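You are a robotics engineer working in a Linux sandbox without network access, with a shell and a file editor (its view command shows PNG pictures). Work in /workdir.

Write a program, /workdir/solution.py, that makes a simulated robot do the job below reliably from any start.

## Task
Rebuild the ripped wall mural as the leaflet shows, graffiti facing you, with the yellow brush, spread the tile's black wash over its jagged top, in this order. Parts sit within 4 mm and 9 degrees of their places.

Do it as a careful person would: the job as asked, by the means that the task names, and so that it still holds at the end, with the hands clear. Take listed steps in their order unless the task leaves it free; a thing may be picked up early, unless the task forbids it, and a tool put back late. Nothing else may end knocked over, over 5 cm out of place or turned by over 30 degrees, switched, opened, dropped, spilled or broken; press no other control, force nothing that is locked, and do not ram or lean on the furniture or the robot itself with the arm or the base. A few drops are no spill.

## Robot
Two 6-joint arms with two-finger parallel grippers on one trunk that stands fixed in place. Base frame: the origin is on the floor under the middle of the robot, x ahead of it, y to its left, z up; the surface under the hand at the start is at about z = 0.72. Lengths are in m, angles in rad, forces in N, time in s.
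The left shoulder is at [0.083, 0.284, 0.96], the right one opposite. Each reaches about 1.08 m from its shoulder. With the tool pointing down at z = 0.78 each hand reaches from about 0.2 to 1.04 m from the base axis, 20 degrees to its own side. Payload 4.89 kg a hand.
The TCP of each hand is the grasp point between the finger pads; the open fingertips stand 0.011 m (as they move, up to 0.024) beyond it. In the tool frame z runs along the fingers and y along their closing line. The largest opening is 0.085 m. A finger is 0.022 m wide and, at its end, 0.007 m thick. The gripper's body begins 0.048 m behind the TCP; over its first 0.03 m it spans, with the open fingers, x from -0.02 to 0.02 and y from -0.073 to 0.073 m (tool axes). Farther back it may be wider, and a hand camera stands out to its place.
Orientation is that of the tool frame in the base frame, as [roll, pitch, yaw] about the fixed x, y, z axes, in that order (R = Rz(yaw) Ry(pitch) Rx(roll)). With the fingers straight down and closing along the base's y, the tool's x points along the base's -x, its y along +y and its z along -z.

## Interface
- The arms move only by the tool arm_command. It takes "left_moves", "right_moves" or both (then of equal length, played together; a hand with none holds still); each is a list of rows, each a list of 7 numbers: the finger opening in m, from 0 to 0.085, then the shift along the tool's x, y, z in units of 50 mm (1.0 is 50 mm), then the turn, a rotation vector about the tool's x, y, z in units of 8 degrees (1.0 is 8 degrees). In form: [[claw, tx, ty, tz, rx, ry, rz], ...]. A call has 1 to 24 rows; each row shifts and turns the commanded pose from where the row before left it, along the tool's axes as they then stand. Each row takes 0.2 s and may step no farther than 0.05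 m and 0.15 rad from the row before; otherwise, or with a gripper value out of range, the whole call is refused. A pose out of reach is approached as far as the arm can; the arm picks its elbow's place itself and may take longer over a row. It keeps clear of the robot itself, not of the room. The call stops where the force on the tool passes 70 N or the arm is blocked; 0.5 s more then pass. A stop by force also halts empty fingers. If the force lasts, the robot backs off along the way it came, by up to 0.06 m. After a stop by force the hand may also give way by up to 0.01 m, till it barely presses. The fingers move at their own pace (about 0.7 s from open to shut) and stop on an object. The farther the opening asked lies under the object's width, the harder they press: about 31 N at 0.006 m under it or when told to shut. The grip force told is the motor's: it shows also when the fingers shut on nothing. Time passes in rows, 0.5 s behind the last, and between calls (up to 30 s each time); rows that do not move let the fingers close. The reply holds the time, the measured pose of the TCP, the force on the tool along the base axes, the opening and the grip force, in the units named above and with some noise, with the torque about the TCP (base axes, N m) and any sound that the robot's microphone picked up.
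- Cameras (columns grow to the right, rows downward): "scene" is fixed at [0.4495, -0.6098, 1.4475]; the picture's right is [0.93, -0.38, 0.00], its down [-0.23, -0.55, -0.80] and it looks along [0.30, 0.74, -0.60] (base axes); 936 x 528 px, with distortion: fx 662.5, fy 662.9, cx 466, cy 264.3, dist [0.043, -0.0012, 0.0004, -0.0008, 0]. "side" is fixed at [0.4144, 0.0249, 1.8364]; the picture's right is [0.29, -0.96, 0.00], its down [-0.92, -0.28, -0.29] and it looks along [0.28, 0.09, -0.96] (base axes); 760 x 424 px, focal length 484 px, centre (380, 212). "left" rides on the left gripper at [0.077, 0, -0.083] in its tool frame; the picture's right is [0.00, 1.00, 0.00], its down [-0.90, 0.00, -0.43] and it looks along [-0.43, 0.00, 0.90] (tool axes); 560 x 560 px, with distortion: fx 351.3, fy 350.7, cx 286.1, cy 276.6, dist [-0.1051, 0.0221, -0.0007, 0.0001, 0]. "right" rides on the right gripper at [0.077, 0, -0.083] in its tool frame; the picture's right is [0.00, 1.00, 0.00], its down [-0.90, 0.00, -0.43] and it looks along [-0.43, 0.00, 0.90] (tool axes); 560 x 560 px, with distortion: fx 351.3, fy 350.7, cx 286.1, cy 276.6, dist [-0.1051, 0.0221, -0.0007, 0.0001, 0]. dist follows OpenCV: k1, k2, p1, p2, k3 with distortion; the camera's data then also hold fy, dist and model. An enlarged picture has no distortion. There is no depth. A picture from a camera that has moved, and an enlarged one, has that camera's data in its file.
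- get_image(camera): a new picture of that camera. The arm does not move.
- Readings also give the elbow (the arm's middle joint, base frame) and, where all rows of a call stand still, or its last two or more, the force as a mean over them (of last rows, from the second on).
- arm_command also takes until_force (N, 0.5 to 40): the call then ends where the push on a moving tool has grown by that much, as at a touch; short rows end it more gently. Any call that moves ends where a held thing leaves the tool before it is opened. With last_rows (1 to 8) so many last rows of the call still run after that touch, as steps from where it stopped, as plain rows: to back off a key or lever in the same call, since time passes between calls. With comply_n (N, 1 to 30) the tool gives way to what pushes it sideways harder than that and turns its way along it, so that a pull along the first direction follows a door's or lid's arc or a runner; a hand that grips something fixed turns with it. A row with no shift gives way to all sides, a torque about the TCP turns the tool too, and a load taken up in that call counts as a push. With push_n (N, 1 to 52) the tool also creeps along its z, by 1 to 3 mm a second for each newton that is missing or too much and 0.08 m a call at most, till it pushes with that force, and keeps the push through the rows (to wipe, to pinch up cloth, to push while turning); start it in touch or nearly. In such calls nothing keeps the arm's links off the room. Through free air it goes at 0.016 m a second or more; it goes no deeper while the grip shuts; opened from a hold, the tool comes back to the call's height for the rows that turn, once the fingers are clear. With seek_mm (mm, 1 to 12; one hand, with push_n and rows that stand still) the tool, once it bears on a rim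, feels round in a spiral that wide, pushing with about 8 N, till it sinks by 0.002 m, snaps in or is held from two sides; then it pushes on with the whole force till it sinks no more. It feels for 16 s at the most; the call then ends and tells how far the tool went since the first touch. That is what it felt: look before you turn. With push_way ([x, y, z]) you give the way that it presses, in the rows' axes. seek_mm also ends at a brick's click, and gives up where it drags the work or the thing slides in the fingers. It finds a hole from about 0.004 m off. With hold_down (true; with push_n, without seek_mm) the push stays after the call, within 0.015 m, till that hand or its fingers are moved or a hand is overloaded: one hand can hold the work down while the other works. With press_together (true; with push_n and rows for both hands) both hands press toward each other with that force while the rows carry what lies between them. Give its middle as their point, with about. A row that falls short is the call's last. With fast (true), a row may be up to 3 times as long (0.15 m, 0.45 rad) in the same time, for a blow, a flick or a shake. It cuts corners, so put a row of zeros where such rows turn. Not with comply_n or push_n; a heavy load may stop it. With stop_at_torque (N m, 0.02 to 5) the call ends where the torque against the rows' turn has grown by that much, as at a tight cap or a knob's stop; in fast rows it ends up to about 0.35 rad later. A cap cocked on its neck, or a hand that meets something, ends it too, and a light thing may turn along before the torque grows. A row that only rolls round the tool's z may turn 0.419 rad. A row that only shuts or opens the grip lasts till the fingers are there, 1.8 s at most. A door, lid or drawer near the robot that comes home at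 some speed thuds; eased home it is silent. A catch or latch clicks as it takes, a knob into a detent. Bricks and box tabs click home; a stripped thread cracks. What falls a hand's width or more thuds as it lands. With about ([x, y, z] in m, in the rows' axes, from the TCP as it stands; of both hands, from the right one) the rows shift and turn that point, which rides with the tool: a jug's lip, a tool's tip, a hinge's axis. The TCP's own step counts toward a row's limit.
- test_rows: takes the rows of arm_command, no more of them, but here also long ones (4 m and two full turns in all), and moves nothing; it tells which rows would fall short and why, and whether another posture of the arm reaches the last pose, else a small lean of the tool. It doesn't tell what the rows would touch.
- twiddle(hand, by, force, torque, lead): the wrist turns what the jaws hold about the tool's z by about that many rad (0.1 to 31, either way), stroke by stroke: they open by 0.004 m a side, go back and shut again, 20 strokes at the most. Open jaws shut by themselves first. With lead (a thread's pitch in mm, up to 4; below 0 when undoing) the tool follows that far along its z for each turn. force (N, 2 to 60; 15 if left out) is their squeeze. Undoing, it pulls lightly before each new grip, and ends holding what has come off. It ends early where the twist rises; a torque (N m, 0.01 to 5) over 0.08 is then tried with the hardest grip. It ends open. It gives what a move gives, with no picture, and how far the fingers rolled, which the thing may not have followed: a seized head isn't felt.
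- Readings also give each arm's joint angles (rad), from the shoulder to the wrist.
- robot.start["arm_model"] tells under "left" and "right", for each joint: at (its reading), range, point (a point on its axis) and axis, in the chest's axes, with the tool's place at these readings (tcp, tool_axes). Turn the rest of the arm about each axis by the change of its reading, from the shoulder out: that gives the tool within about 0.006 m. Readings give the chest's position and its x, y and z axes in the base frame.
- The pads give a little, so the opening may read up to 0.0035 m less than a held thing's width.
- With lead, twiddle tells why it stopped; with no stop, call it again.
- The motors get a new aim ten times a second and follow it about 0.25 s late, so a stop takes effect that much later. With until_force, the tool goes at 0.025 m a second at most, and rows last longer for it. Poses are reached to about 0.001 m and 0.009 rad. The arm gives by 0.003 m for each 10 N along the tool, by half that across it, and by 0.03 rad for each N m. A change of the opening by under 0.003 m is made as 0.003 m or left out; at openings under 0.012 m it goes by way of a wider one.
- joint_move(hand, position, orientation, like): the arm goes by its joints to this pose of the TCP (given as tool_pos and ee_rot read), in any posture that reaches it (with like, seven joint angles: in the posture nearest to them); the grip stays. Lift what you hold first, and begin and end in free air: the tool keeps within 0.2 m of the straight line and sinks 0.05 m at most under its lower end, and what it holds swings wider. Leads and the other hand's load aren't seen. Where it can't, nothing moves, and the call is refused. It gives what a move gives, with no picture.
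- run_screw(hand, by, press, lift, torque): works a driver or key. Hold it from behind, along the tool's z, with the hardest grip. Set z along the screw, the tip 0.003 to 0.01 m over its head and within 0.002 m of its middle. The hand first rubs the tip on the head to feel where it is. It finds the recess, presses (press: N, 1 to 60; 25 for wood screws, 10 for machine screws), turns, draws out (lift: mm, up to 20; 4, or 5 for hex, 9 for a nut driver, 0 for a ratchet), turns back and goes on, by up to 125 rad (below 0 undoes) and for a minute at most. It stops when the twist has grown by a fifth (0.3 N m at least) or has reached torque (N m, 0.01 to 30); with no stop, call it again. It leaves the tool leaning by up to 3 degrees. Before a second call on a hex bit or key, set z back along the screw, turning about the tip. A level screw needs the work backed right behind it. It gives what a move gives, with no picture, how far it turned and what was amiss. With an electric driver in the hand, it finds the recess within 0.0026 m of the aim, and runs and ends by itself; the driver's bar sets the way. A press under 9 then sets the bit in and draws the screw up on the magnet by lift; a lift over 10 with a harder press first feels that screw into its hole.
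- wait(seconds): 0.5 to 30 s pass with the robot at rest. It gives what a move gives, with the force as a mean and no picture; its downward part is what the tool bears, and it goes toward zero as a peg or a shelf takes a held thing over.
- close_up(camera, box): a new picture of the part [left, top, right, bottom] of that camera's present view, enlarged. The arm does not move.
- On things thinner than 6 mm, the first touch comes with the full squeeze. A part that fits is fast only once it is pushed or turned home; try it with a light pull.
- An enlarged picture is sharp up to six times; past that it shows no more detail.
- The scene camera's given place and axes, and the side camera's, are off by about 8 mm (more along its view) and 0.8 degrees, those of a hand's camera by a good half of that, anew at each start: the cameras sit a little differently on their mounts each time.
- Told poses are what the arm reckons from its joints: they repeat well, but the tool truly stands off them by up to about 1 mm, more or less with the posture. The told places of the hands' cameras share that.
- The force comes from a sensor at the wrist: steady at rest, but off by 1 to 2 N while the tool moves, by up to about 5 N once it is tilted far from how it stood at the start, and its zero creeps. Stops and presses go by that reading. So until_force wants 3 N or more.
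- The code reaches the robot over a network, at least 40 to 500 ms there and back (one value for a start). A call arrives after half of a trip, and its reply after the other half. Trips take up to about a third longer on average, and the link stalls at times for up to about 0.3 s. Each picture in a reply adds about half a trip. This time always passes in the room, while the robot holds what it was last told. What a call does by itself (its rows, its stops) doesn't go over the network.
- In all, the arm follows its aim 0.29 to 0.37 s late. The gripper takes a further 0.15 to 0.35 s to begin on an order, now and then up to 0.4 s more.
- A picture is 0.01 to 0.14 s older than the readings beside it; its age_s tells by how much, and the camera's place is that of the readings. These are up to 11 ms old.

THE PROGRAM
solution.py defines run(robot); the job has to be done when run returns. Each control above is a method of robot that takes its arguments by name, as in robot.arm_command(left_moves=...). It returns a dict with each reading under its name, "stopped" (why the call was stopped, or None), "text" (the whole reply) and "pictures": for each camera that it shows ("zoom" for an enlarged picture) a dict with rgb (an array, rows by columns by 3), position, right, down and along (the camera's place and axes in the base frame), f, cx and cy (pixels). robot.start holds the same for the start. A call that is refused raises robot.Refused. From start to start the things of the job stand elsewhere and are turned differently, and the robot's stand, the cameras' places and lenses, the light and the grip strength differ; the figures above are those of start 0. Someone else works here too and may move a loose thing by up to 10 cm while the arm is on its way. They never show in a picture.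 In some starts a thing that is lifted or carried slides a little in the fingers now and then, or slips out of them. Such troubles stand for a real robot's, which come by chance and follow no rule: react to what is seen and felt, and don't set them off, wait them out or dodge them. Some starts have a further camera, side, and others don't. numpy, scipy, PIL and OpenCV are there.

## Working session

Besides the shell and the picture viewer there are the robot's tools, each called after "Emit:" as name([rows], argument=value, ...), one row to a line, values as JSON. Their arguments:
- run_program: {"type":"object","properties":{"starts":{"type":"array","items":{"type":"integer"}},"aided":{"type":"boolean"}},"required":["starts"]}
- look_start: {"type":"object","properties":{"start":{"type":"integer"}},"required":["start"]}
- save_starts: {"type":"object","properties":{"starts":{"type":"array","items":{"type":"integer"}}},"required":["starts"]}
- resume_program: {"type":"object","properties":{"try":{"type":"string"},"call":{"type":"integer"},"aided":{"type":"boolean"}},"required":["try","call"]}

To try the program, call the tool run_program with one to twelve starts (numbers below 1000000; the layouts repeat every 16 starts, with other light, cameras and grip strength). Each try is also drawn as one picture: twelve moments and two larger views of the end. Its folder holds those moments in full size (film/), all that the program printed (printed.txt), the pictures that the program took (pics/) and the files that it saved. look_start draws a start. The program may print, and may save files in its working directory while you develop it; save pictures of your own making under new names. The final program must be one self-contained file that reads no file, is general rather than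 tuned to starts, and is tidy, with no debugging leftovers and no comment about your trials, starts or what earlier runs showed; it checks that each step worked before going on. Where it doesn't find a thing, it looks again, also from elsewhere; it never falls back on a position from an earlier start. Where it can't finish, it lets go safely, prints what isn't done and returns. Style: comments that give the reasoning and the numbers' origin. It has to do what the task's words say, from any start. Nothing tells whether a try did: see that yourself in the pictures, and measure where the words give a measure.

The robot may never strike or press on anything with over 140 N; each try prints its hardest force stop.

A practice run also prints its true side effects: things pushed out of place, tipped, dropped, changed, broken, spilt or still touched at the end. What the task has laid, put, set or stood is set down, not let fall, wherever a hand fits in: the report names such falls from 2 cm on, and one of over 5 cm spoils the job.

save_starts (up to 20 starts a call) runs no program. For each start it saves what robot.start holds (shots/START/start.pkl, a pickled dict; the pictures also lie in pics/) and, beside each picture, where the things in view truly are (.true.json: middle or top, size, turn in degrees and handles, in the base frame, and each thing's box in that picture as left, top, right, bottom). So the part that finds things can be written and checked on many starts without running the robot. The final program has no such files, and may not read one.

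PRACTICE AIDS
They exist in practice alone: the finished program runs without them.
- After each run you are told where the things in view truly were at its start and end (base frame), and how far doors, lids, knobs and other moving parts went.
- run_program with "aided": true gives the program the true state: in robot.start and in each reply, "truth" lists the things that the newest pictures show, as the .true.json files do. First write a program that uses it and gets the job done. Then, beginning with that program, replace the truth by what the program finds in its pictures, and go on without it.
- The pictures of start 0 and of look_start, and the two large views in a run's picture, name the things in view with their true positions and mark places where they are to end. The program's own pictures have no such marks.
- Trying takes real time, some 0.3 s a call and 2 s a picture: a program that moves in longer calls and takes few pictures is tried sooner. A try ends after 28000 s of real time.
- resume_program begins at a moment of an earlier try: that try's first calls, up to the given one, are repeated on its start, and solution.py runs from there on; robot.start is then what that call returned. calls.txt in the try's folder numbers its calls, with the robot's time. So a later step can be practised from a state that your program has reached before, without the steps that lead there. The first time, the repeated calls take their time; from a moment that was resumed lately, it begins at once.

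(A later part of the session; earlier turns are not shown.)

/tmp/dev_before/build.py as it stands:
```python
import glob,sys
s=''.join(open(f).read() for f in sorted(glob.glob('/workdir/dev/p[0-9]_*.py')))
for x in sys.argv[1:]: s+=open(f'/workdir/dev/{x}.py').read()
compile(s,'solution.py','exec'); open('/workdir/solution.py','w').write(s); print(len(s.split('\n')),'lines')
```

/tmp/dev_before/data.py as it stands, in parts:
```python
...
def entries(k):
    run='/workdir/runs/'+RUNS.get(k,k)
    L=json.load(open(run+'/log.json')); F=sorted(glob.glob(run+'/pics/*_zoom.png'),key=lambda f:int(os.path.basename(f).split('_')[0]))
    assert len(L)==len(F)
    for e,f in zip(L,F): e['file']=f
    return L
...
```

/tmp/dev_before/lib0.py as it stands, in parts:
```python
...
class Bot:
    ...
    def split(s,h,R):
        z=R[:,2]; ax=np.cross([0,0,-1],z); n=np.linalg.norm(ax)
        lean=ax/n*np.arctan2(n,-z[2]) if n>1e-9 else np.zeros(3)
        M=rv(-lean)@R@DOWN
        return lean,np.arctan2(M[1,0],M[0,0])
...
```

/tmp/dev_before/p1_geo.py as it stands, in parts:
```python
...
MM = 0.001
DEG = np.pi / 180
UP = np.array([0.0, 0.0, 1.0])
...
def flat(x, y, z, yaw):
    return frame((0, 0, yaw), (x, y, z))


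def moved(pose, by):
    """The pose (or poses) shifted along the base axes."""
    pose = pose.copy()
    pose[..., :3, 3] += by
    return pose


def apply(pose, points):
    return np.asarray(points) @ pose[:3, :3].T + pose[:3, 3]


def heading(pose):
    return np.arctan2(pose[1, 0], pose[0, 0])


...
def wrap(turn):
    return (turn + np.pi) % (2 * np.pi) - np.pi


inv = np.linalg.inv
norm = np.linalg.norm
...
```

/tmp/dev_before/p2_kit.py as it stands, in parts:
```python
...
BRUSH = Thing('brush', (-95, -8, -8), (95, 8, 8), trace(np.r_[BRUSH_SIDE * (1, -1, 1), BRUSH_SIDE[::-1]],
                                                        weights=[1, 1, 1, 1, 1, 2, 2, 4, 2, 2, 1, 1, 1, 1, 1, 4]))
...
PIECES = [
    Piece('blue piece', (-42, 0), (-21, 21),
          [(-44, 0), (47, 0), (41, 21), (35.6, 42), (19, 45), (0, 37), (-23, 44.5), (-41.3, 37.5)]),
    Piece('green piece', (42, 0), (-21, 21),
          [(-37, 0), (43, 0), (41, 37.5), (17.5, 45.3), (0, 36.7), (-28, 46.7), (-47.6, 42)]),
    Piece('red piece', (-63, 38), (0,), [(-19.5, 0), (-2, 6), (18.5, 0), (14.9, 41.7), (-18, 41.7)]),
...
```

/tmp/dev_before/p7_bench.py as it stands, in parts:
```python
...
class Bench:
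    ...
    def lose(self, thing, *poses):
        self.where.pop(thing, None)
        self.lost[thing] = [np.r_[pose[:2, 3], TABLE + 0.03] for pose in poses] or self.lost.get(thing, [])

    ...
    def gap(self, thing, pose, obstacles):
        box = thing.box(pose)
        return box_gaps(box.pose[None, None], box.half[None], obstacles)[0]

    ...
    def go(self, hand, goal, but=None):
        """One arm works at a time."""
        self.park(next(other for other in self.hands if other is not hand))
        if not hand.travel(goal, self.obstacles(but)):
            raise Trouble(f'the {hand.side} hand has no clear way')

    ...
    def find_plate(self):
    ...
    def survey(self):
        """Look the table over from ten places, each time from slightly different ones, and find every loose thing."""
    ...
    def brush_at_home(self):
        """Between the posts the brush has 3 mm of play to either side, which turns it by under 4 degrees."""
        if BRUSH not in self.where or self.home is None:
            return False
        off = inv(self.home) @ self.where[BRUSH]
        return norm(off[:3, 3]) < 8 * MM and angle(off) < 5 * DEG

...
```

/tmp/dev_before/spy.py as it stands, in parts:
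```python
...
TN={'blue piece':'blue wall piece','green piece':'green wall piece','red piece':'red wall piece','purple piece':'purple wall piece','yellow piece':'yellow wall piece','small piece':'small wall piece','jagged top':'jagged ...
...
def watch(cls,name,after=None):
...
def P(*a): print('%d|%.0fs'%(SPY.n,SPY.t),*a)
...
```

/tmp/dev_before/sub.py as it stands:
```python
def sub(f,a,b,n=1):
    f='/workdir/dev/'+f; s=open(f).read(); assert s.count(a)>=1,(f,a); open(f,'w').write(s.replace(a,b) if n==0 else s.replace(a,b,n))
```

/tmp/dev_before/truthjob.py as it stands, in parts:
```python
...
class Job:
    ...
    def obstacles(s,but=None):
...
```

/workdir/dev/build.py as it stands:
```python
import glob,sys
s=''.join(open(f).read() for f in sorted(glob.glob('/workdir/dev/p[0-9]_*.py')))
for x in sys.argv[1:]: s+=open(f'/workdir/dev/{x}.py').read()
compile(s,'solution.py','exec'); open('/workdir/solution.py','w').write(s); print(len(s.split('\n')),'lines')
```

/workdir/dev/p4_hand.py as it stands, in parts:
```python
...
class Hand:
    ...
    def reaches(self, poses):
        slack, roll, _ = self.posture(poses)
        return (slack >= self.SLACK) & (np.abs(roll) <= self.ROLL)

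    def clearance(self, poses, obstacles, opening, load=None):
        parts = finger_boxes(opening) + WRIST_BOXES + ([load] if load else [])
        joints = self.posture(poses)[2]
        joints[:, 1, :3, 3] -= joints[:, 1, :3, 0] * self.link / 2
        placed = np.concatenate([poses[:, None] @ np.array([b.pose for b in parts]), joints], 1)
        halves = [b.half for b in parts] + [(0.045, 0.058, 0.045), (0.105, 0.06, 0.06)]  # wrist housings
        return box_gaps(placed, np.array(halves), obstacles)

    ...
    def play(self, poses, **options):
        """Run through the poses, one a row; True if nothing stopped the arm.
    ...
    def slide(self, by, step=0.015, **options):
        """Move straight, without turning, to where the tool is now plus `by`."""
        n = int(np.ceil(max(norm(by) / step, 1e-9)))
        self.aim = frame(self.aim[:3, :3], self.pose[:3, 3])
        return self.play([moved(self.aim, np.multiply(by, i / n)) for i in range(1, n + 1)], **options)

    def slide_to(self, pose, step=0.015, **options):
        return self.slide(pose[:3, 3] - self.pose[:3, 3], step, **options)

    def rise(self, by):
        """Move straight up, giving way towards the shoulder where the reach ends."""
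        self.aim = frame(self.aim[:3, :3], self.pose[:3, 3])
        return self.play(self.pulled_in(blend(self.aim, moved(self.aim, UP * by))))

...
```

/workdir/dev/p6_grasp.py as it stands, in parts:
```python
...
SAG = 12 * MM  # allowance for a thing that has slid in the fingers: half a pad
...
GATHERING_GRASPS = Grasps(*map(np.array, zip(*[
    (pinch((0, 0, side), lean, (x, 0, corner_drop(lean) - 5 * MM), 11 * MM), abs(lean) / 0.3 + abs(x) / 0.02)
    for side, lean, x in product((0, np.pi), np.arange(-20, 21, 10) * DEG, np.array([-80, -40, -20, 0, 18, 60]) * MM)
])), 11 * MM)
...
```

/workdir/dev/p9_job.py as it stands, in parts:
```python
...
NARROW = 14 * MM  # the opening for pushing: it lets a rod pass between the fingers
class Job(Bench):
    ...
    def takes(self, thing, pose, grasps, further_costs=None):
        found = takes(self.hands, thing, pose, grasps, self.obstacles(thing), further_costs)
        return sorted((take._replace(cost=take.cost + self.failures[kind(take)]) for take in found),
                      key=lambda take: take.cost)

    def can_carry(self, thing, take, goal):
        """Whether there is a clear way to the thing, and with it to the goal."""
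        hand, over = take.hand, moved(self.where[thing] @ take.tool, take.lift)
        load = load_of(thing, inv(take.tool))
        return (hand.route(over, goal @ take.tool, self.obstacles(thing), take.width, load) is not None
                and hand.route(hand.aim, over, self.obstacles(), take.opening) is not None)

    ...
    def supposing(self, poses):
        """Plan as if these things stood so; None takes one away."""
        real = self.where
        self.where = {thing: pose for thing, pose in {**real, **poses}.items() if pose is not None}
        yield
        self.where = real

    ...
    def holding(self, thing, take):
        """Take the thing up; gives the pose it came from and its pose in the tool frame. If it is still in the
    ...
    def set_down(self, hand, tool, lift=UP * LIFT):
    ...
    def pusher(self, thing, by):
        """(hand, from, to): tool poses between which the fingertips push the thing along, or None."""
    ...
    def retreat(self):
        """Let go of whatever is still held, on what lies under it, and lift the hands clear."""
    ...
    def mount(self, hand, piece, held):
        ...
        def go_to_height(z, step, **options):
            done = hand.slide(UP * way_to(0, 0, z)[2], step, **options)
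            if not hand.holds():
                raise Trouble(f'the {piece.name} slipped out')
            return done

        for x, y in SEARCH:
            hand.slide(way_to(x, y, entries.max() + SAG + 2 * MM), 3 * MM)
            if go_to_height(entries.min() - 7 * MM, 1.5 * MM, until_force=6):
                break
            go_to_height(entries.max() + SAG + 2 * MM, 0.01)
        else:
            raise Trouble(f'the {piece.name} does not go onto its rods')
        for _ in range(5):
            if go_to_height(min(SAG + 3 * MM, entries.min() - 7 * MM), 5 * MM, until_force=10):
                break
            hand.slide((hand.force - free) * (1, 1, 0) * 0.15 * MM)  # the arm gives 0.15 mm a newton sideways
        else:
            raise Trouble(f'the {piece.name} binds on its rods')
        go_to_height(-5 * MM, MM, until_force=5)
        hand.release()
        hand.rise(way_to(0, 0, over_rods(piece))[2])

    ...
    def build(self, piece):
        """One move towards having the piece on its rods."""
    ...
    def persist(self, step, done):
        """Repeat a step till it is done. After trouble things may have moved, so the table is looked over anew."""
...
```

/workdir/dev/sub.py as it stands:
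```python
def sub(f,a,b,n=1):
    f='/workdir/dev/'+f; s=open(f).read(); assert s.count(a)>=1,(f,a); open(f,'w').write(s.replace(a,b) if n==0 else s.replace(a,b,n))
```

```bash
cd /workdir && cat > dev/t_mounts2.py <<'E'
import json,glob,numpy as np,sys,collections
rows=[]
for f in sorted(glob.glob('/workdir/runs/0[2-9]*/calls.json')):
    if len(sys.argv)>1 and f.split('/')[3]<sys.argv[1]: continue
    C=json.load(open(f)); grp=[];cur=None
    for c in C:
        if c['tag'].endswith('mount'):
            if cur is None: cur=[]; grp.append(cur)
            cur.append(c)
        else: cur=None
    for g in grp:
        name=g[0]['tag'].split(':')[1].split()[0]
        i6=[i for i,c in enumerate(g) if c['kw'].get('until_force')==6]; i10=[i for i,c in enumerate(g) if c['kw'].get('until_force')==10]
        if not i10: continue
        side='left' if 'left_moves' in g[i6[0]]['kw'] else 'right'
        F=lambda i:np.array(g[i]['rep'][side+'_contact_force'])
        free=F(i6[0]-2); rows.append((f.split('/')[3],name,F(i6[0]-1)-free,F(i6[-1])-free,F(i10[-1])-free,sum(bool(g[i]['rep']['stopped']) for i in i10)))
n=lambda v:np.linalg.norm(v[:2])
for k in (2,3,4): print(k,np.percentile([n(r[k]) for r in rows],[50,75,90,95,99,100]).round(1))
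for r in rows:
    if n(r[3])>1.8 or n(r[4])>2.5 or r[5]: print(r[0],r[1],r[3].round(1),r[4].round(1),r[5])
E
python3 dev/t_mounts2.py
```

```text
2 [0.4 0.6 0.8 0.9 1.3 1.5]
3 [0.5 0.9 2.8 3.2 4.2 5.9]
4 [0.5 0.8 2.9 3.5 4.5 6.4]
020_start11 green [0.2 2.8 2. ] [1.3 4.3 2.8] 0
020_start11 yellow [ 0.5 -0.9  0.7] [ 3.1 -1.6  1.9] 0
020_start11 jagged [3.4 1.  0.5] [1.5 0.  0.5] 0
020_start5 blue [3.1 0.4 1.8] [ 4.1 -2.5  2.8] 0
020_start5 purple [ 3.  -0.3  1.2] [1.  0.1 0.3] 0
020_start5 yellow [3.4 0.2 1.4] [3.9 0.  2. ] 0
020_start5 jagged [ 1.  -0.1  0.9] [ 2.5 -0.4  1.5] 0
021_start14 red [-0.4  3.3  1.9] [ 0.1  0.  -0.1] 0
022_start13 blue [-0.2 -2.4  0.7] [ 0.1 -3.2  1.7] 0
023_start6 blue [ 0.5 -0.5 -0.8] [0.6 3.1 1.2] 0
025_start10 blue [-0.3  0.2  0.4] [ 2.5 -2.4  2. ] 0
026_start22 green [-0.1 -4.3  1.9] [-0.6 -4.5  2.3] 0
026_start22 yellow [ 0.  -4.2  1.6] [ 0.3 -6.   1.3] 0
026_start23 blue [0.3 0.  0.2] [2.3 1.8 1.6] 0
026_start23 small [-0.1  1.9 -0.7] [ 0.2  0.6 -0.4] 0
026_start23 jagged [ 2.8 -0.6  0.8] [2.9 0.3 0. ] 0
026_start26 yellow [-0.4  2.5  1.2] [-0.3  0.5 -0.4] 0
027_start1 purple [-0.4  2.9  0.5] [-0.2  2.6  0.3] 0
027_start1 yellow [-0.4 -0.1 -0.4] [-0.4  3.2  1.5] 0
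028_start1 yellow [0.1 2.8 0.4] [0.9 3.4 1. ] 0
028_start10 blue [ 0.  -0.8  0.5] [ 0.3 -3.6  0.3] 0
028_start10 jagged [ 0.6 -1.8  1.8] [ 1.1 -2.8  4.1] 0
028_start13 green [0.7 3.1 1.9] [1.1 6.3 3.5] 0
029_start18 blue [-0.2 -0.2 -0.3] [-0.5  2.6  1.3] 0
029_start18 purple [0.6 2.4 0.8] [ 0.  -0.3  0. ] 0
029_start18 small [ 0.7 -2.2 -0.1] [ 0.  -1.   0.1] 0
029_start19 red [2.4 0.5 0.7] [ 1.5 -0.4 -0.2] 0
029_start19 yellow [ 1.1  0.1 -0.1] [1.7 2.4 2.1] 0
029_start19 small [ 2.  -2.7  2.5] [ 1.5 -3.   3.1] 0
029_start20 blue [ 1.6 -3.5  2.2] [ 1.  -4.4  2.1] 0
029_start21 green [0.7 3.  2.5] [1.3 3.3 2.1] 0
029_start24 yellow [2.4 0.4 1.1] [-0.2  0.5  0.2] 0
029_start27 green [-0.1 -3.4  2.9] [-0.1 -0.5  0.6] 0
029_start27 red [ 3.  -0.3  1.4] [ 3.  -0.2  2.2] 0
029_start27 yellow [-0.1  2.7  1.7] [1.8 3.  1.9] 0
029_start28 purple [ 0.  -0.6 -0.3] [ 3.  -1.2  1.7] 0
029_start28 yellow [ 0.3  0.2 -0.3] [ 3.6 -0.2  0.7] 0
029_start29 green [ 3.9 -0.4  2. ] [ 0.2 -0.1  0.7] 0
029_start30 blue [-0.4 -1.9  1.9] [ 0.5 -3.2  2.4] 0
029_start30 green [0.2 3.1 2.1] [0.1 3.  1.7] 0
029_start30 red [2.6 1.  1.3] [3.4 0.6 1.8] 0
029_start30 purple [2.9 0.7 1.6] [2.8 0.7 1.4] 0
029_start30 yellow [ 3.5 -0.3  1.6] [ 3.6 -0.3  1.8] 0
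029_start30 jagged [ 3.2 -0.3  2.1] [ 2.6 -0.2  0.5] 0
029_start31 blue [0.  0.  0.4] [-1.  -2.7  2.9] 0
029_start31 red [-3.7 -0.2  1.5] [-4.1 -0.4  2. ] 0
029_start31 yellow [0.3 0.9 0.3] [1.2 2.9 0.9] 0
030_start10 small [1.  2.6 1.9] [0.2 1.3 7.6] 0
030_start4 red [1.1 2.  0.5] [0.7 4.2 0.5] 0
030_start4 purple [0.8 3.3 0.4] [0.5 1.1 0.1] 0
031_start15 blue [-0.7 -2.8  2.1] [-0.7 -2.5  1.2] 4
032_start13 blue [-0.5 -0.2  0.2] [-1.1 -2.7  1.1] 0
032_start13 green [ 0.2 -4.2  2.3] [ 0.6 -0.5  0.3] 0
032_start15 green [-0.9  5.8  4.5] [0.1 0.1 0.3] 5
032_start15 green [-0.6 -3.3  3.7] [ 0.  -0.5  0.7] 0
032_start15 yellow [ 0.3  0.1 -0.1] [-0.1  3.3  1.5] 0
032_start2 blue [ 0.7 -0.1  0.1] [0.4 3.5 2.1] 0
032_start2 green [0.3 2.3 1.9] [-0.8  4.3  2.2] 0
032_start7 blue [-0.4 -2.9  1.1] [ 0.2  0.  -0.4] 3
032_start7 green [ 1.4 -3.3  1.5] [-0.1 -1.3  0. ] 0
```

```bash
cd /workdir/dev && python3 - <<'E'
from sub import sub
sub('p9_job.py','''        for _ in range(5):
            if go_to_height(min(SAG + 3 * MM, entries.min() - 7 * MM), 5 * MM, until_force=10):
                break
            hand.slide((hand.force - free) * (1, 1, 0) * 0.15 * MM)  # the arm gives 0.15 mm a newton sideways
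''','''        for _ in range(8):
            # A rod that bears on its hole's side jams the piece like a drawer, so give way by less than the play.
            bearing = (hand.force - free) * (1, 1, 0)
            if norm(bearing) > 2:  # in free air the reading wanders by up to 1.5 N
                hand.slide(bearing / norm(bearing) * 0.8 * MM)
            if go_to_height(min(SAG + 3 * MM, entries.min() - 7 * MM), 5 * MM, until_force=10):
                break
''')
E
cat > ex_shove.py <<'E'


# ==== experiment: leave the brush against the plate
def work(self):
    self.find_plate()
    for piece in PIECES: self.persist(lambda: self.build(piece), lambda: piece in self.built)
    self.painter.done=True
    def place(x,sy):
        global PLACED
        for y in (-0.1,-0.11,-0.12):
            yaw=180*(abs(wrap(heading(self.home)-heading(self.base)))>np.pi/2)
            goal=self.base@flat(x,y*sy,-0.012,yaw*DEG)
            if self.gap(BRUSH,goal,self.obstacles(BRUSH))<0.01: continue
            take=next((t for t in self.takes(BRUSH,self.where[BRUSH],GATHERING_GRASPS) if t.hand.reaches((goal@t.tool)[None])[0] and t.hand.clearance((goal@t.tool)[None],self.obstacles(BRUSH),t.width+0.018)[0]>0.002 and self.can_carry(BRUSH,t,moved(goal,UP*0.07))),None)
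            if take is None: continue
            with self.supposing({BRUSH:goal}): push=self.pusher(BRUSH,self.base[:3,1]*sy*(-y-0.055))
            if not push: continue
            with self.holding(BRUSH,take) as (_,held): self.set_down(take.hand,goal@inv(held))
            self.where[BRUSH]=goal
            h,a,b=push; h.opening=NARROW; self.go(h,moved(a,UP*0.1)); h.slide_to(a,0.005,until_force=5); h.slide_to(moved(b,self.base[:3,1]*sy*0.004),0.002,until_force=4); h.slide(-self.base[:3,1]*sy*0.02); h.rise(0.1)
            self.retreat(); self.lose(BRUSH,goal)
            SPY.get_image(camera='scene'); t=SPY.truth[TN['brush']]
            P('LEFT',x,y,'->',(apply(inv(self.base),t['centre'])*1000).round(),t['yaw'],t['foot_top_z'])
            self.survey(); break
        else: P('no way to place',x,sy)
        PLACED=True
    global PLACED
    for x,sy in ((0,1),(0.06,1),(-0.08,1)):
        PLACED=False
        self.persist(lambda: place(x,sy), lambda: PLACED)
        if not self.brush_at_home(): self.persist(self.paint, self.brush_at_home)
Job.work=work
watch(Job,'gathering',lambda s,a,r,n,c:'shove' in ' '.join(SPY.stack) or P('GATHER',r and (r.hand.side,round(float(r.cost),1),r.tool[:3,3].round(3))))
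E
cd .. && python3 dev/build.py spy ex_shove
```

```text
1968 lines
```

Emit:
run_program(starts=[15,3,5], aided=true)

```text
start 15: the program ran to its end; ended at 1557 s after 653 calls; force stops 0; side effects: none; picture: runs/033_start15/film.png
truly, at the start (base frame, m): blue wall piece middle [0.873, -0.088, 0.743], turned 35.0 degrees; green wall piece middle [0.809, 0.356, 0.744], turned -114.0 degrees; red wall piece middle [0.778, -0.181, 0.741], turned -131.0 degrees; purple wall piece middle [1.033, 0.316, 0.741], turned -42.0 degrees; yellow wall piece middle [0.696, 0.168, 0.741], turned -84.0 degrees; small wall piece middle [0.78, -0.088, 0.736], turned 74.0 degrees; jagged wall top middle [0.663, 0.275, 0.748], turned 23.0 degrees; yellow brush middle [0.629, 0.08, 0.744], turned -93.0 degrees; wash tile middle [0.65, -0.15, 0.724], turned -87.0 degrees; mould plate middle [0.71, -0.292, 0.75], turned -90.0 degrees; mould plate middle [0.71, -0.336, 0.75], turned -90.0 degrees; brush rest middle [0.63, 0.09, 0.732], turned -93.0 degrees; mould plate middle [0.71, -0.38, 0.75], turned -90.0 degrees; plate holder middle [0.71, -0.38, 0.727], turned -90.0 degrees
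truly, at the end (base frame, m): blue wall piece middle [0.82, 0.161, 0.763], turned -90.0 degrees; green wall piece middle [0.82, 0.079, 0.764], turned -90.0 degrees; red wall piece middle [0.82, 0.184, 0.799], turned -90.0 degrees; purple wall piece middle [0.82, 0.057, 0.799], turned -90.0 degrees; yellow wall piece middle [0.82, 0.12, 0.799], turned -90.0 degrees; small wall piece middle [0.82, 0.058, 0.836], turned -90.0 degrees; jagged wall top middle [0.82, 0.14, 0.848], turned 90.0 degrees; yellow brush middle [0.63, 0.084, 0.744], turned -92.0 degrees; mould plate middle [0.71, -0.468, 0.75], turned -90.0 degrees; mould plate middle [0.71, -0.424, 0.75], turned -90.0 degrees
jagged[-1.2 -0.7 0.0|-0.3] tile[-0.1 0.5 4.0|90.2] brush[-0.5 0.5 0.0|0.1]
the blue piece does not go onto its rods; looking again
170|422s survey 29 cpu 11 163 blue[0.0 -0.1 0.0|0.3] green[-1.1 0.1 0.0|-0.2] red[-0.1 -0.0 0.0|0.2] purple[0.6 0.2 0.0|-0.1] yellow[-0.8 0.3 0.0|-0.4] small[0.2 -0.0 0.0|0.2] jagged[-1.4 -0.9 0.0|-0.4] tile[-0.1 0.4 4.0|90.2] brush[-0.3 0.6 0.0|-0.1]
196|492s blue l c1.7 lean30 hover [2.3 0.9 0.0|0.0] n11 mount n8 | h 1 [0.2 0.0 0.0|-0.1]
217|546s green l c1.8 lean20 hover [-1.9 -0.2 0.0|-0.1] n6 mount n8 | h 1 [-1.2 -0.2 0.0|-0.1]
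243|607s red r c1.0 lean30 hover [-0.7 -0.0 0.0|-0.1] n11 mount n8 | h 0 [0.4 0.1 0.0|-0.1]
266|664s purple l c0.7 lean20 hover [0.4 1.6 0.0|-0.2] n9 mount n7 | h 1 [-0.2 -0.2 0.0|-0.1]
285|708s yellow l c0.2 lean-0 hover [-1.8 0.3 0.0|-0.6] n5 mount n7 | h 2 [-0.7 -0.1 0.0|-0.1]
306|757s small l c0.6 lean-0 hover [1.0 -0.3 0.0|-0.6] n6 mount n8 | h 0 [-0.2 0.8 0.0|-0.1]
325|800s jagged l c0.0 lean-0 hover [-1.2 -0.9 0.0|-0.3] n5 mount n7 | h 2 [0.2 -0.0 0.0|-0.1]
345|852s LEFT 0 -0.1 -> [ -3. -58. -13.] -88.0 [0.713, 0.74]
376|916s survey 31 cpu 6 188 tile[-0.3 0.3 4.0|90.2] brushtilt 45/0 d [-1.  1. -1.]
376|916s GATHER None
382|946s SHOVE brush 6
no hand got at the brush; looking again
414|1011s survey 31 cpu 6 211 tile[-0.2 0.2 4.0|90.2] brushtilt 45/0 d [-0.  0. -2.]
414|1011s GATHER ('left', 4.0, array([ 0.06, -0.  ,  0.02]))
431|1052s brush None off home False
the brush does not show on its rest; looking again
462|1117s survey 30 cpu 6 190 tile[-0.7 0.2 4.0|90.1] brushtilt 9/0 d [-0. -2.  2.]
462|1117s GATHER ('left', 0.0, array([-0.  ,  0.  ,  0.02]))
478|1154s brush tilt 9/0 d [-0.  0.  0.] off home [ 0.6 -0.5  0. ]
498|1206s LEFT 0.06 -0.1 -> [ 56. -54. -13.] -89.0 [0.712, 0.741]
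531|1273s survey 33 cpu 5 187 tile[-0.5 0.3 4.0|90.2] brushtilt 58/0 d [-0.  1. -1.]
531|1273s GATHER None
536|1297s SHOVE brush 5
no hand got at the brush; looking again
568|1362s survey 31 cpu 6 197 tile[-0.7 -0.3 4.0|90.1] brushtilt 63/0 d [-1.  0. -2.]
568|1362s GATHER ('left', 3.0, array([0.06, 0.  , 0.02]))
584|1397s brush tilt 63/0 d [-1. -0.  0.] off home [ 4.3 -1.4  0. ]
604|1449s LEFT -0.08 -0.1 -> [-83. -56. -13.] -89.0 [0.713, 0.74]
636|1514s survey 32 cpu 6 192 tile[-0.1 0.5 4.0|90.1] brushtilt 135/0 d [-1.  1. -1.]
636|1514s GATHER ('left', 4.0, array([-0.08,  0.  ,  0.02]))
652|1551s brush tilt 135/0 d [-0.  0.  0.] off home [-0.6  0.4  0. ]
The mural is rebuilt and its top is washed.
653|1556s end

start 3: the program ran to its end; ended at 1268 s after 514 calls; force stops 0; side effects: none; picture: runs/033_start3/film.png
truly, at the start (base frame, m): blue wall piece middle [0.816, -0.197, 0.743], turned -131.0 degrees; green wall piece middle [0.8, 0.314, 0.744], turned -82.0 degrees; red wall piece middle [0.929, -0.202, 0.741], turned 154.0 degrees; purple wall piece middle [0.925, 0.088, 0.741], turned -142.0 degrees; yellow wall piece middle [0.769, 0.465, 0.741], turned -18.0 degrees; small wall piece middle [0.727, -0.042, 0.736], turned 161.0 degrees; jagged wall top middle [0.671, 0.357, 0.748], turned -64.0 degrees; yellow brush middle [0.625, 0.045, 0.744], turned -83.0 degrees; wash tile middle [0.65, -0.2, 0.724], turned -87.0 degrees; brush rest middle [0.624, 0.054, 0.732], turned -83.0 degrees; mould plate middle [0.71, -0.342, 0.75], turned -90.0 degrees; mould plate middle [0.71, -0.386, 0.75], turned -90.0 degrees
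truly, at the end (base frame, m): blue wall piece middle [0.82, 0.11, 0.763], turned -90.0 degrees; green wall piece middle [0.819, 0.029, 0.764], turned -90.0 degrees; red wall piece middle [0.82, 0.133, 0.799], turned -90.0 degrees; purple wall piece middle [0.819, 0.007, 0.799], turned -90.0 degrees; yellow wall piece middle [0.82, 0.07, 0.799], turned -90.0 degrees; small wall piece middle [0.819, 0.009, 0.836], turned -90.0 degrees; jagged wall top middle [0.82, 0.091, 0.848], turned 90.0 degrees; yellow brush middle [0.625, 0.046, 0.744], turned -83.0 degrees; mould plate middle [0.71, -0.518, 0.75], turned -90.0 degrees; mould plate middle [0.71, -0.474, 0.75], turned -90.0 degrees; mould plate middle [0.71, -0.43, 0.75], turned -90.0 degrees
28|78s cal True [0.8196 0.0706] -89.99 [[0.1, -0.6, 4.8], [-0.9, -0.4, 4.4]] 25 cpu 1
66|180s survey 38 cpu 15 174 blue[-0.6 -0.6 0.0|0.5] green[-1.1 0.4 0.0|0.3] red[0.4 -1.0 0.0|0.5] purple[0.5 -0.5 0.0|-0.2] yellow[-0.2 0.1 0.0|0.3] small[-0.0 -0.4 0.0|-1.0] jagged[1.1 -0.2 0.0|-0.1] tile[-0.6 0.7 4.0|90.3] brush[0.4 0.2 0.0|-0.4]
87|236s blue r c3.2 lean10 hover [-0.6 -0.2 0.0|0.4] n7 mount n7 | h 1 [-1.2 -0.4 0.0|0.0]
110|294s green l c2.5 lean-0 hover [-1.8 -0.1 0.0|0.4] n8 mount n8 | h 0 [-1.6 0.6 0.0|0.0]
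137|366s red r c0.7 lean20 hover [-0.2 -0.8 0.0|0.4] n11 mount n9 | h 0 [-1.0 -0.4 0.0|0.0]
159|422s purple l c0.3 lean10 hover [-0.3 -1.4 0.0|0.2] n8 mount n7 | h 0 [-0.6 0.6 0.0|0.0]
178|467s yellow l c0.0 lean-0 hover [-0.9 -0.1 0.0|0.3] n5 mount n7 | h 1 [-1.1 -0.4 0.0|0.0]
197|511s small l c0.6 lean-0 hover [1.0 0.0 0.0|-0.7] n5 mount n7 | h 0 [0.4 0.6 0.0|0.0]
the jagged top is not where it was seen; looking again
228|583s survey 24 cpu 8 164 jagged[-0.1 -1.1 0.0|0.2] tile[-0.5 0.7 4.0|90.3] brush[0.5 0.3 0.0|-0.5]
252|640s jagged l c0.0 lean-0 hover [1.4 -0.2 0.0|0.2] n6 mount n11 | h 1 [0.8 -0.4 0.0|0.0]
273|696s LEFT 0 -0.1 -> [ -2. -57. -13.] -88.0 [0.713, 0.74]
302|757s survey 29 cpu 6 185 tile[-1.5 0.1 4.0|90.3] brushtilt 45/0 d [-0.  1. -1.]
302|757s GATHER None
308|787s SHOVE brush 6
no hand got at the brush; looking again
335|843s survey 26 cpu 6 180 tile[-1.5 0.0 4.0|90.2] brushtilt 45/0 d [ 1. -0. -2.]
335|843s GATHER ('left', 4.6, array([ 0.06, -0.  ,  0.02]))
351|879s brush tilt 45/0 d [-0.  0.  0.] off home [3.  0.5 0. ]
372|937s LEFT 0.06 -0.1 -> [ 59. -54. -13.] -88.0 [0.716, 0.738]
399|996s survey 27 cpu 6 184 tile[-1.4 0.5 4.0|90.2] brushtilt 83/0 d [ 1. -1. -1.]
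399|996s GATHER None
404|1018s SHOVE brush 5
no hand got at the brush; looking again
432|1077s survey 27 cpu 6 180 tile[-1.0 0.2 4.0|90.3] brushtilt 81/0 d [-0.  1. -2.]
432|1077s GATHER ('left', 3.0, array([0.06, 0.  , 0.02]))
448|1112s brush tilt 81/0 d [-0.  0.  0.] off home [ 2.6 -0.1  0. ]
468|1165s LEFT -0.08 -0.1 -> [-81. -55. -13.] -88.0 [0.713, 0.74]
497|1224s survey 29 cpu 6 179 tile[-1.2 0.2 4.0|90.1] brushtilt 143/0 d [-0.  1. -1.]
497|1224s GATHER ('left', 4.0, array([-0.08,  0.  ,  0.02]))
513|1262s brush tilt 145/0 d [-0.  1.  0.] off home [0.8 0.8 0. ]
The mural is rebuilt and its top is washed.
514|1268s end

start 5: the program ran to its end; ended at 1414 s after 626 calls; force stops 0; side effects: none; picture: runs/033_start5/film.png
truly, at the start (base frame, m): blue wall piece middle [0.743, -0.182, 0.743], turned 80.0 degrees; green wall piece middle [0.669, 0.186, 0.744], turned -88.0 degrees; red wall piece middle [0.837, -0.183, 0.741], turned -97.0 degrees; purple wall piece middle [0.734, 0.054, 0.741], turned -162.0 degrees; yellow wall piece middle [0.86, 0.406, 0.741], turned 139.0 degrees; small wall piece middle [0.896, -0.179, 0.736], turned -13.0 degrees; jagged wall top middle [0.897, 0.178, 0.748], turned -83.0 degrees; yellow brush middle [0.624, 0.01, 0.744], turned -115.0 degrees; mould plate middle [0.71, -0.392, 0.75], turned -90.0 degrees; wash tile middle [0.65, -0.25, 0.724], turned -87.0 degrees; mould plate middle [0.71, -0.436, 0.75], turned -90.0 degrees; mould plate middle [0.71, -0.48, 0.75], turned -90.0 degrees; brush rest middle [0.628, 0.019, 0.732], turned -115.0 degrees; plate holder middle [0.71, -0.48, 0.727], turned -90.0 degrees; mould plate middle [0.71, -0.524, 0.75], turned -90.0 degrees
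truly, at the end (base frame, m): blue wall piece middle [0.819, 0.061, 0.763], turned -90.0 degrees; green wall piece middle [0.82, -0.019, 0.764], turned -90.0 degrees; red wall piece middle [0.82, 0.084, 0.799], turned -90.0 degrees; purple wall piece middle [0.82, -0.042, 0.799], turned -90.0 degrees; yellow wall piece middle [0.819, 0.021, 0.799], turned -90.0 degrees; small wall piece middle [0.819, -0.042, 0.836], turned -90.0 degrees; jagged wall top middle [0.819, 0.04, 0.848], turned 90.0 degrees; yellow brush middle [0.624, 0.011, 0.744], turned -114.0 degrees; mould plate middle [0.71, -0.48, 0.75], turned -90.0 degrees; mould plate middle [0.71, -0.524, 0.75], turned -90.0 degrees; mould plate middle [0.71, -0.436, 0.75], turned -90.0 degrees; mould plate middle [0.71, -0.568, 0.75], turned -90.0 degrees
[-0.9 0.7 0.0|-0.2] jagged[-0.2 0.6 0.0|0.2] tile[-1.4 -0.9 4.0|90.2] brush[2.1 -1.1 0.0|-0.0]
the blue piece binds on its rods; looking again
170|402s survey 26 cpu 10 182 blue[1.0 1.9 0.0|-0.3] green[-0.3 -1.4 0.0|-0.4] red[-0.5 -1.9 0.0|-1.1] purple[1.0 -0.5 0.0|-0.2] yellow[-0.2 1.2 0.0|0.1] small[-0.7 0.8 0.0|-0.2] jagged[-0.1 0.6 0.0|0.2] tile[-1.5 -0.7 4.0|90.2] brush[0.7 -1.0 0.0|-0.2]
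191|456s blue l c2.1 lean-0 hover [-0.3 1.1 0.0|-0.2] n6 mount n8 | h 1 [-0.0 -0.4 0.0|-0.1]
212|508s green r c1.6 lean40 hover [-0.4 -0.9 0.0|-0.1] n6 mount n8 | h -1 [0.6 -1.5 0.0|-0.1]
231|547s red r c2.2 lean10 hover [-0.6 -1.2 0.0|-0.3] n5 mount n7 | h -1 [0.2 -1.4 0.0|-0.1]
254|598s purple l c0.0 lean-0 hover [1.0 0.4 0.0|-0.2] n8 mount n8 | h 0 [0.6 -0.5 0.0|-0.1]
275|643s yellow l c0.0 lean-0 hover [-0.2 0.1 0.0|0.1] n5 mount n9 | h 1 [0.1 -0.5 0.0|-0.1]
296|690s small r c0.6 lean-0 hover [-1.2 0.7 0.0|-0.9] n7 mount n7 | h -1 [-0.4 -0.5 0.0|-0.1]
317|736s jagged l c0.0 lean-0 hover [0.0 0.0 0.0|-0.1] n6 mount n8 | h 1 [-0.0 -0.4 0.0|-0.1]
337|786s LEFT 0 -0.1 -> [ -3. -83. -13.] -90.0 [0.715, 0.738]
364|840s survey 27 cpu 6 215 tile[-1.8 -0.9 4.0|90.3] brushtilt 9/0 d [ 1.  2. -1.]
364|840s GATHER None
369|862s SHOVE brush 5
no hand got at the brush; looking again
396|912s survey 26 cpu 5 195 tile[-1.6 -1.0 4.0|90.2] brushtilt 9/0 d [ 1.  2. -2.]
396|912s GATHER ('left', 4.2, array([0.065, 0.   , 0.022]))
413|950s brush tilt 9/0 d [1. 2. 0.] off home [0.4 0.  0. ]
433|1000s LEFT 0.06 -0.1 -> [ 57. -55. -13.] -88.0 [0.715, 0.738]
461|1055s survey 28 cpu 6 201 tile[-1.3 -0.9 4.0|90.2] brushtilt 81/0 d [ 1.  1. -1.]
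461|1055s GATHER None
466|1077s SHOVE brush 5
no hand got at the brush; looking again
496|1134s survey 29 cpu 5 200 tile[-1.4 -1.2 4.0|90.2] brushtilt 81/0 d [ 1.  1. -1.]
496|1134s GATHER ('left', 3.0, array([0.06, 0.  , 0.02]))
513|1172s brush None off home False
the brush does not show on its rest; looking again
544|1231s survey 30 cpu 5 200 tile[-1.6 -1.1 4.0|90.1] brushtilt 99/0 d [ 1. -1.  2.]
544|1231s GATHER ('left', 0.0, array([-0.  ,  0.  ,  0.02]))
560|1266s brush tilt 99/0 d [1. 2. 0.] off home [0.5 0.1 0. ]
580|1315s LEFT -0.08 -0.1 -> [-83. -55. -13.] -88.0 [0.713, 0.74]
608|1370s survey 28 cpu 5 189 tile[-1.3 -1.0 4.0|90.3] brushtilt 153/0 d [ 1.  2. -1.]
608|1370s GATHER ('left', 4.0, array([-0.08,  0.  ,  0.02]))
624|1405s brush tilt 153/0 d [1. 2. 0.] off home [1.1 0.5 0. ]
The mural is rebuilt and its top is washed.
626|1414s end
```

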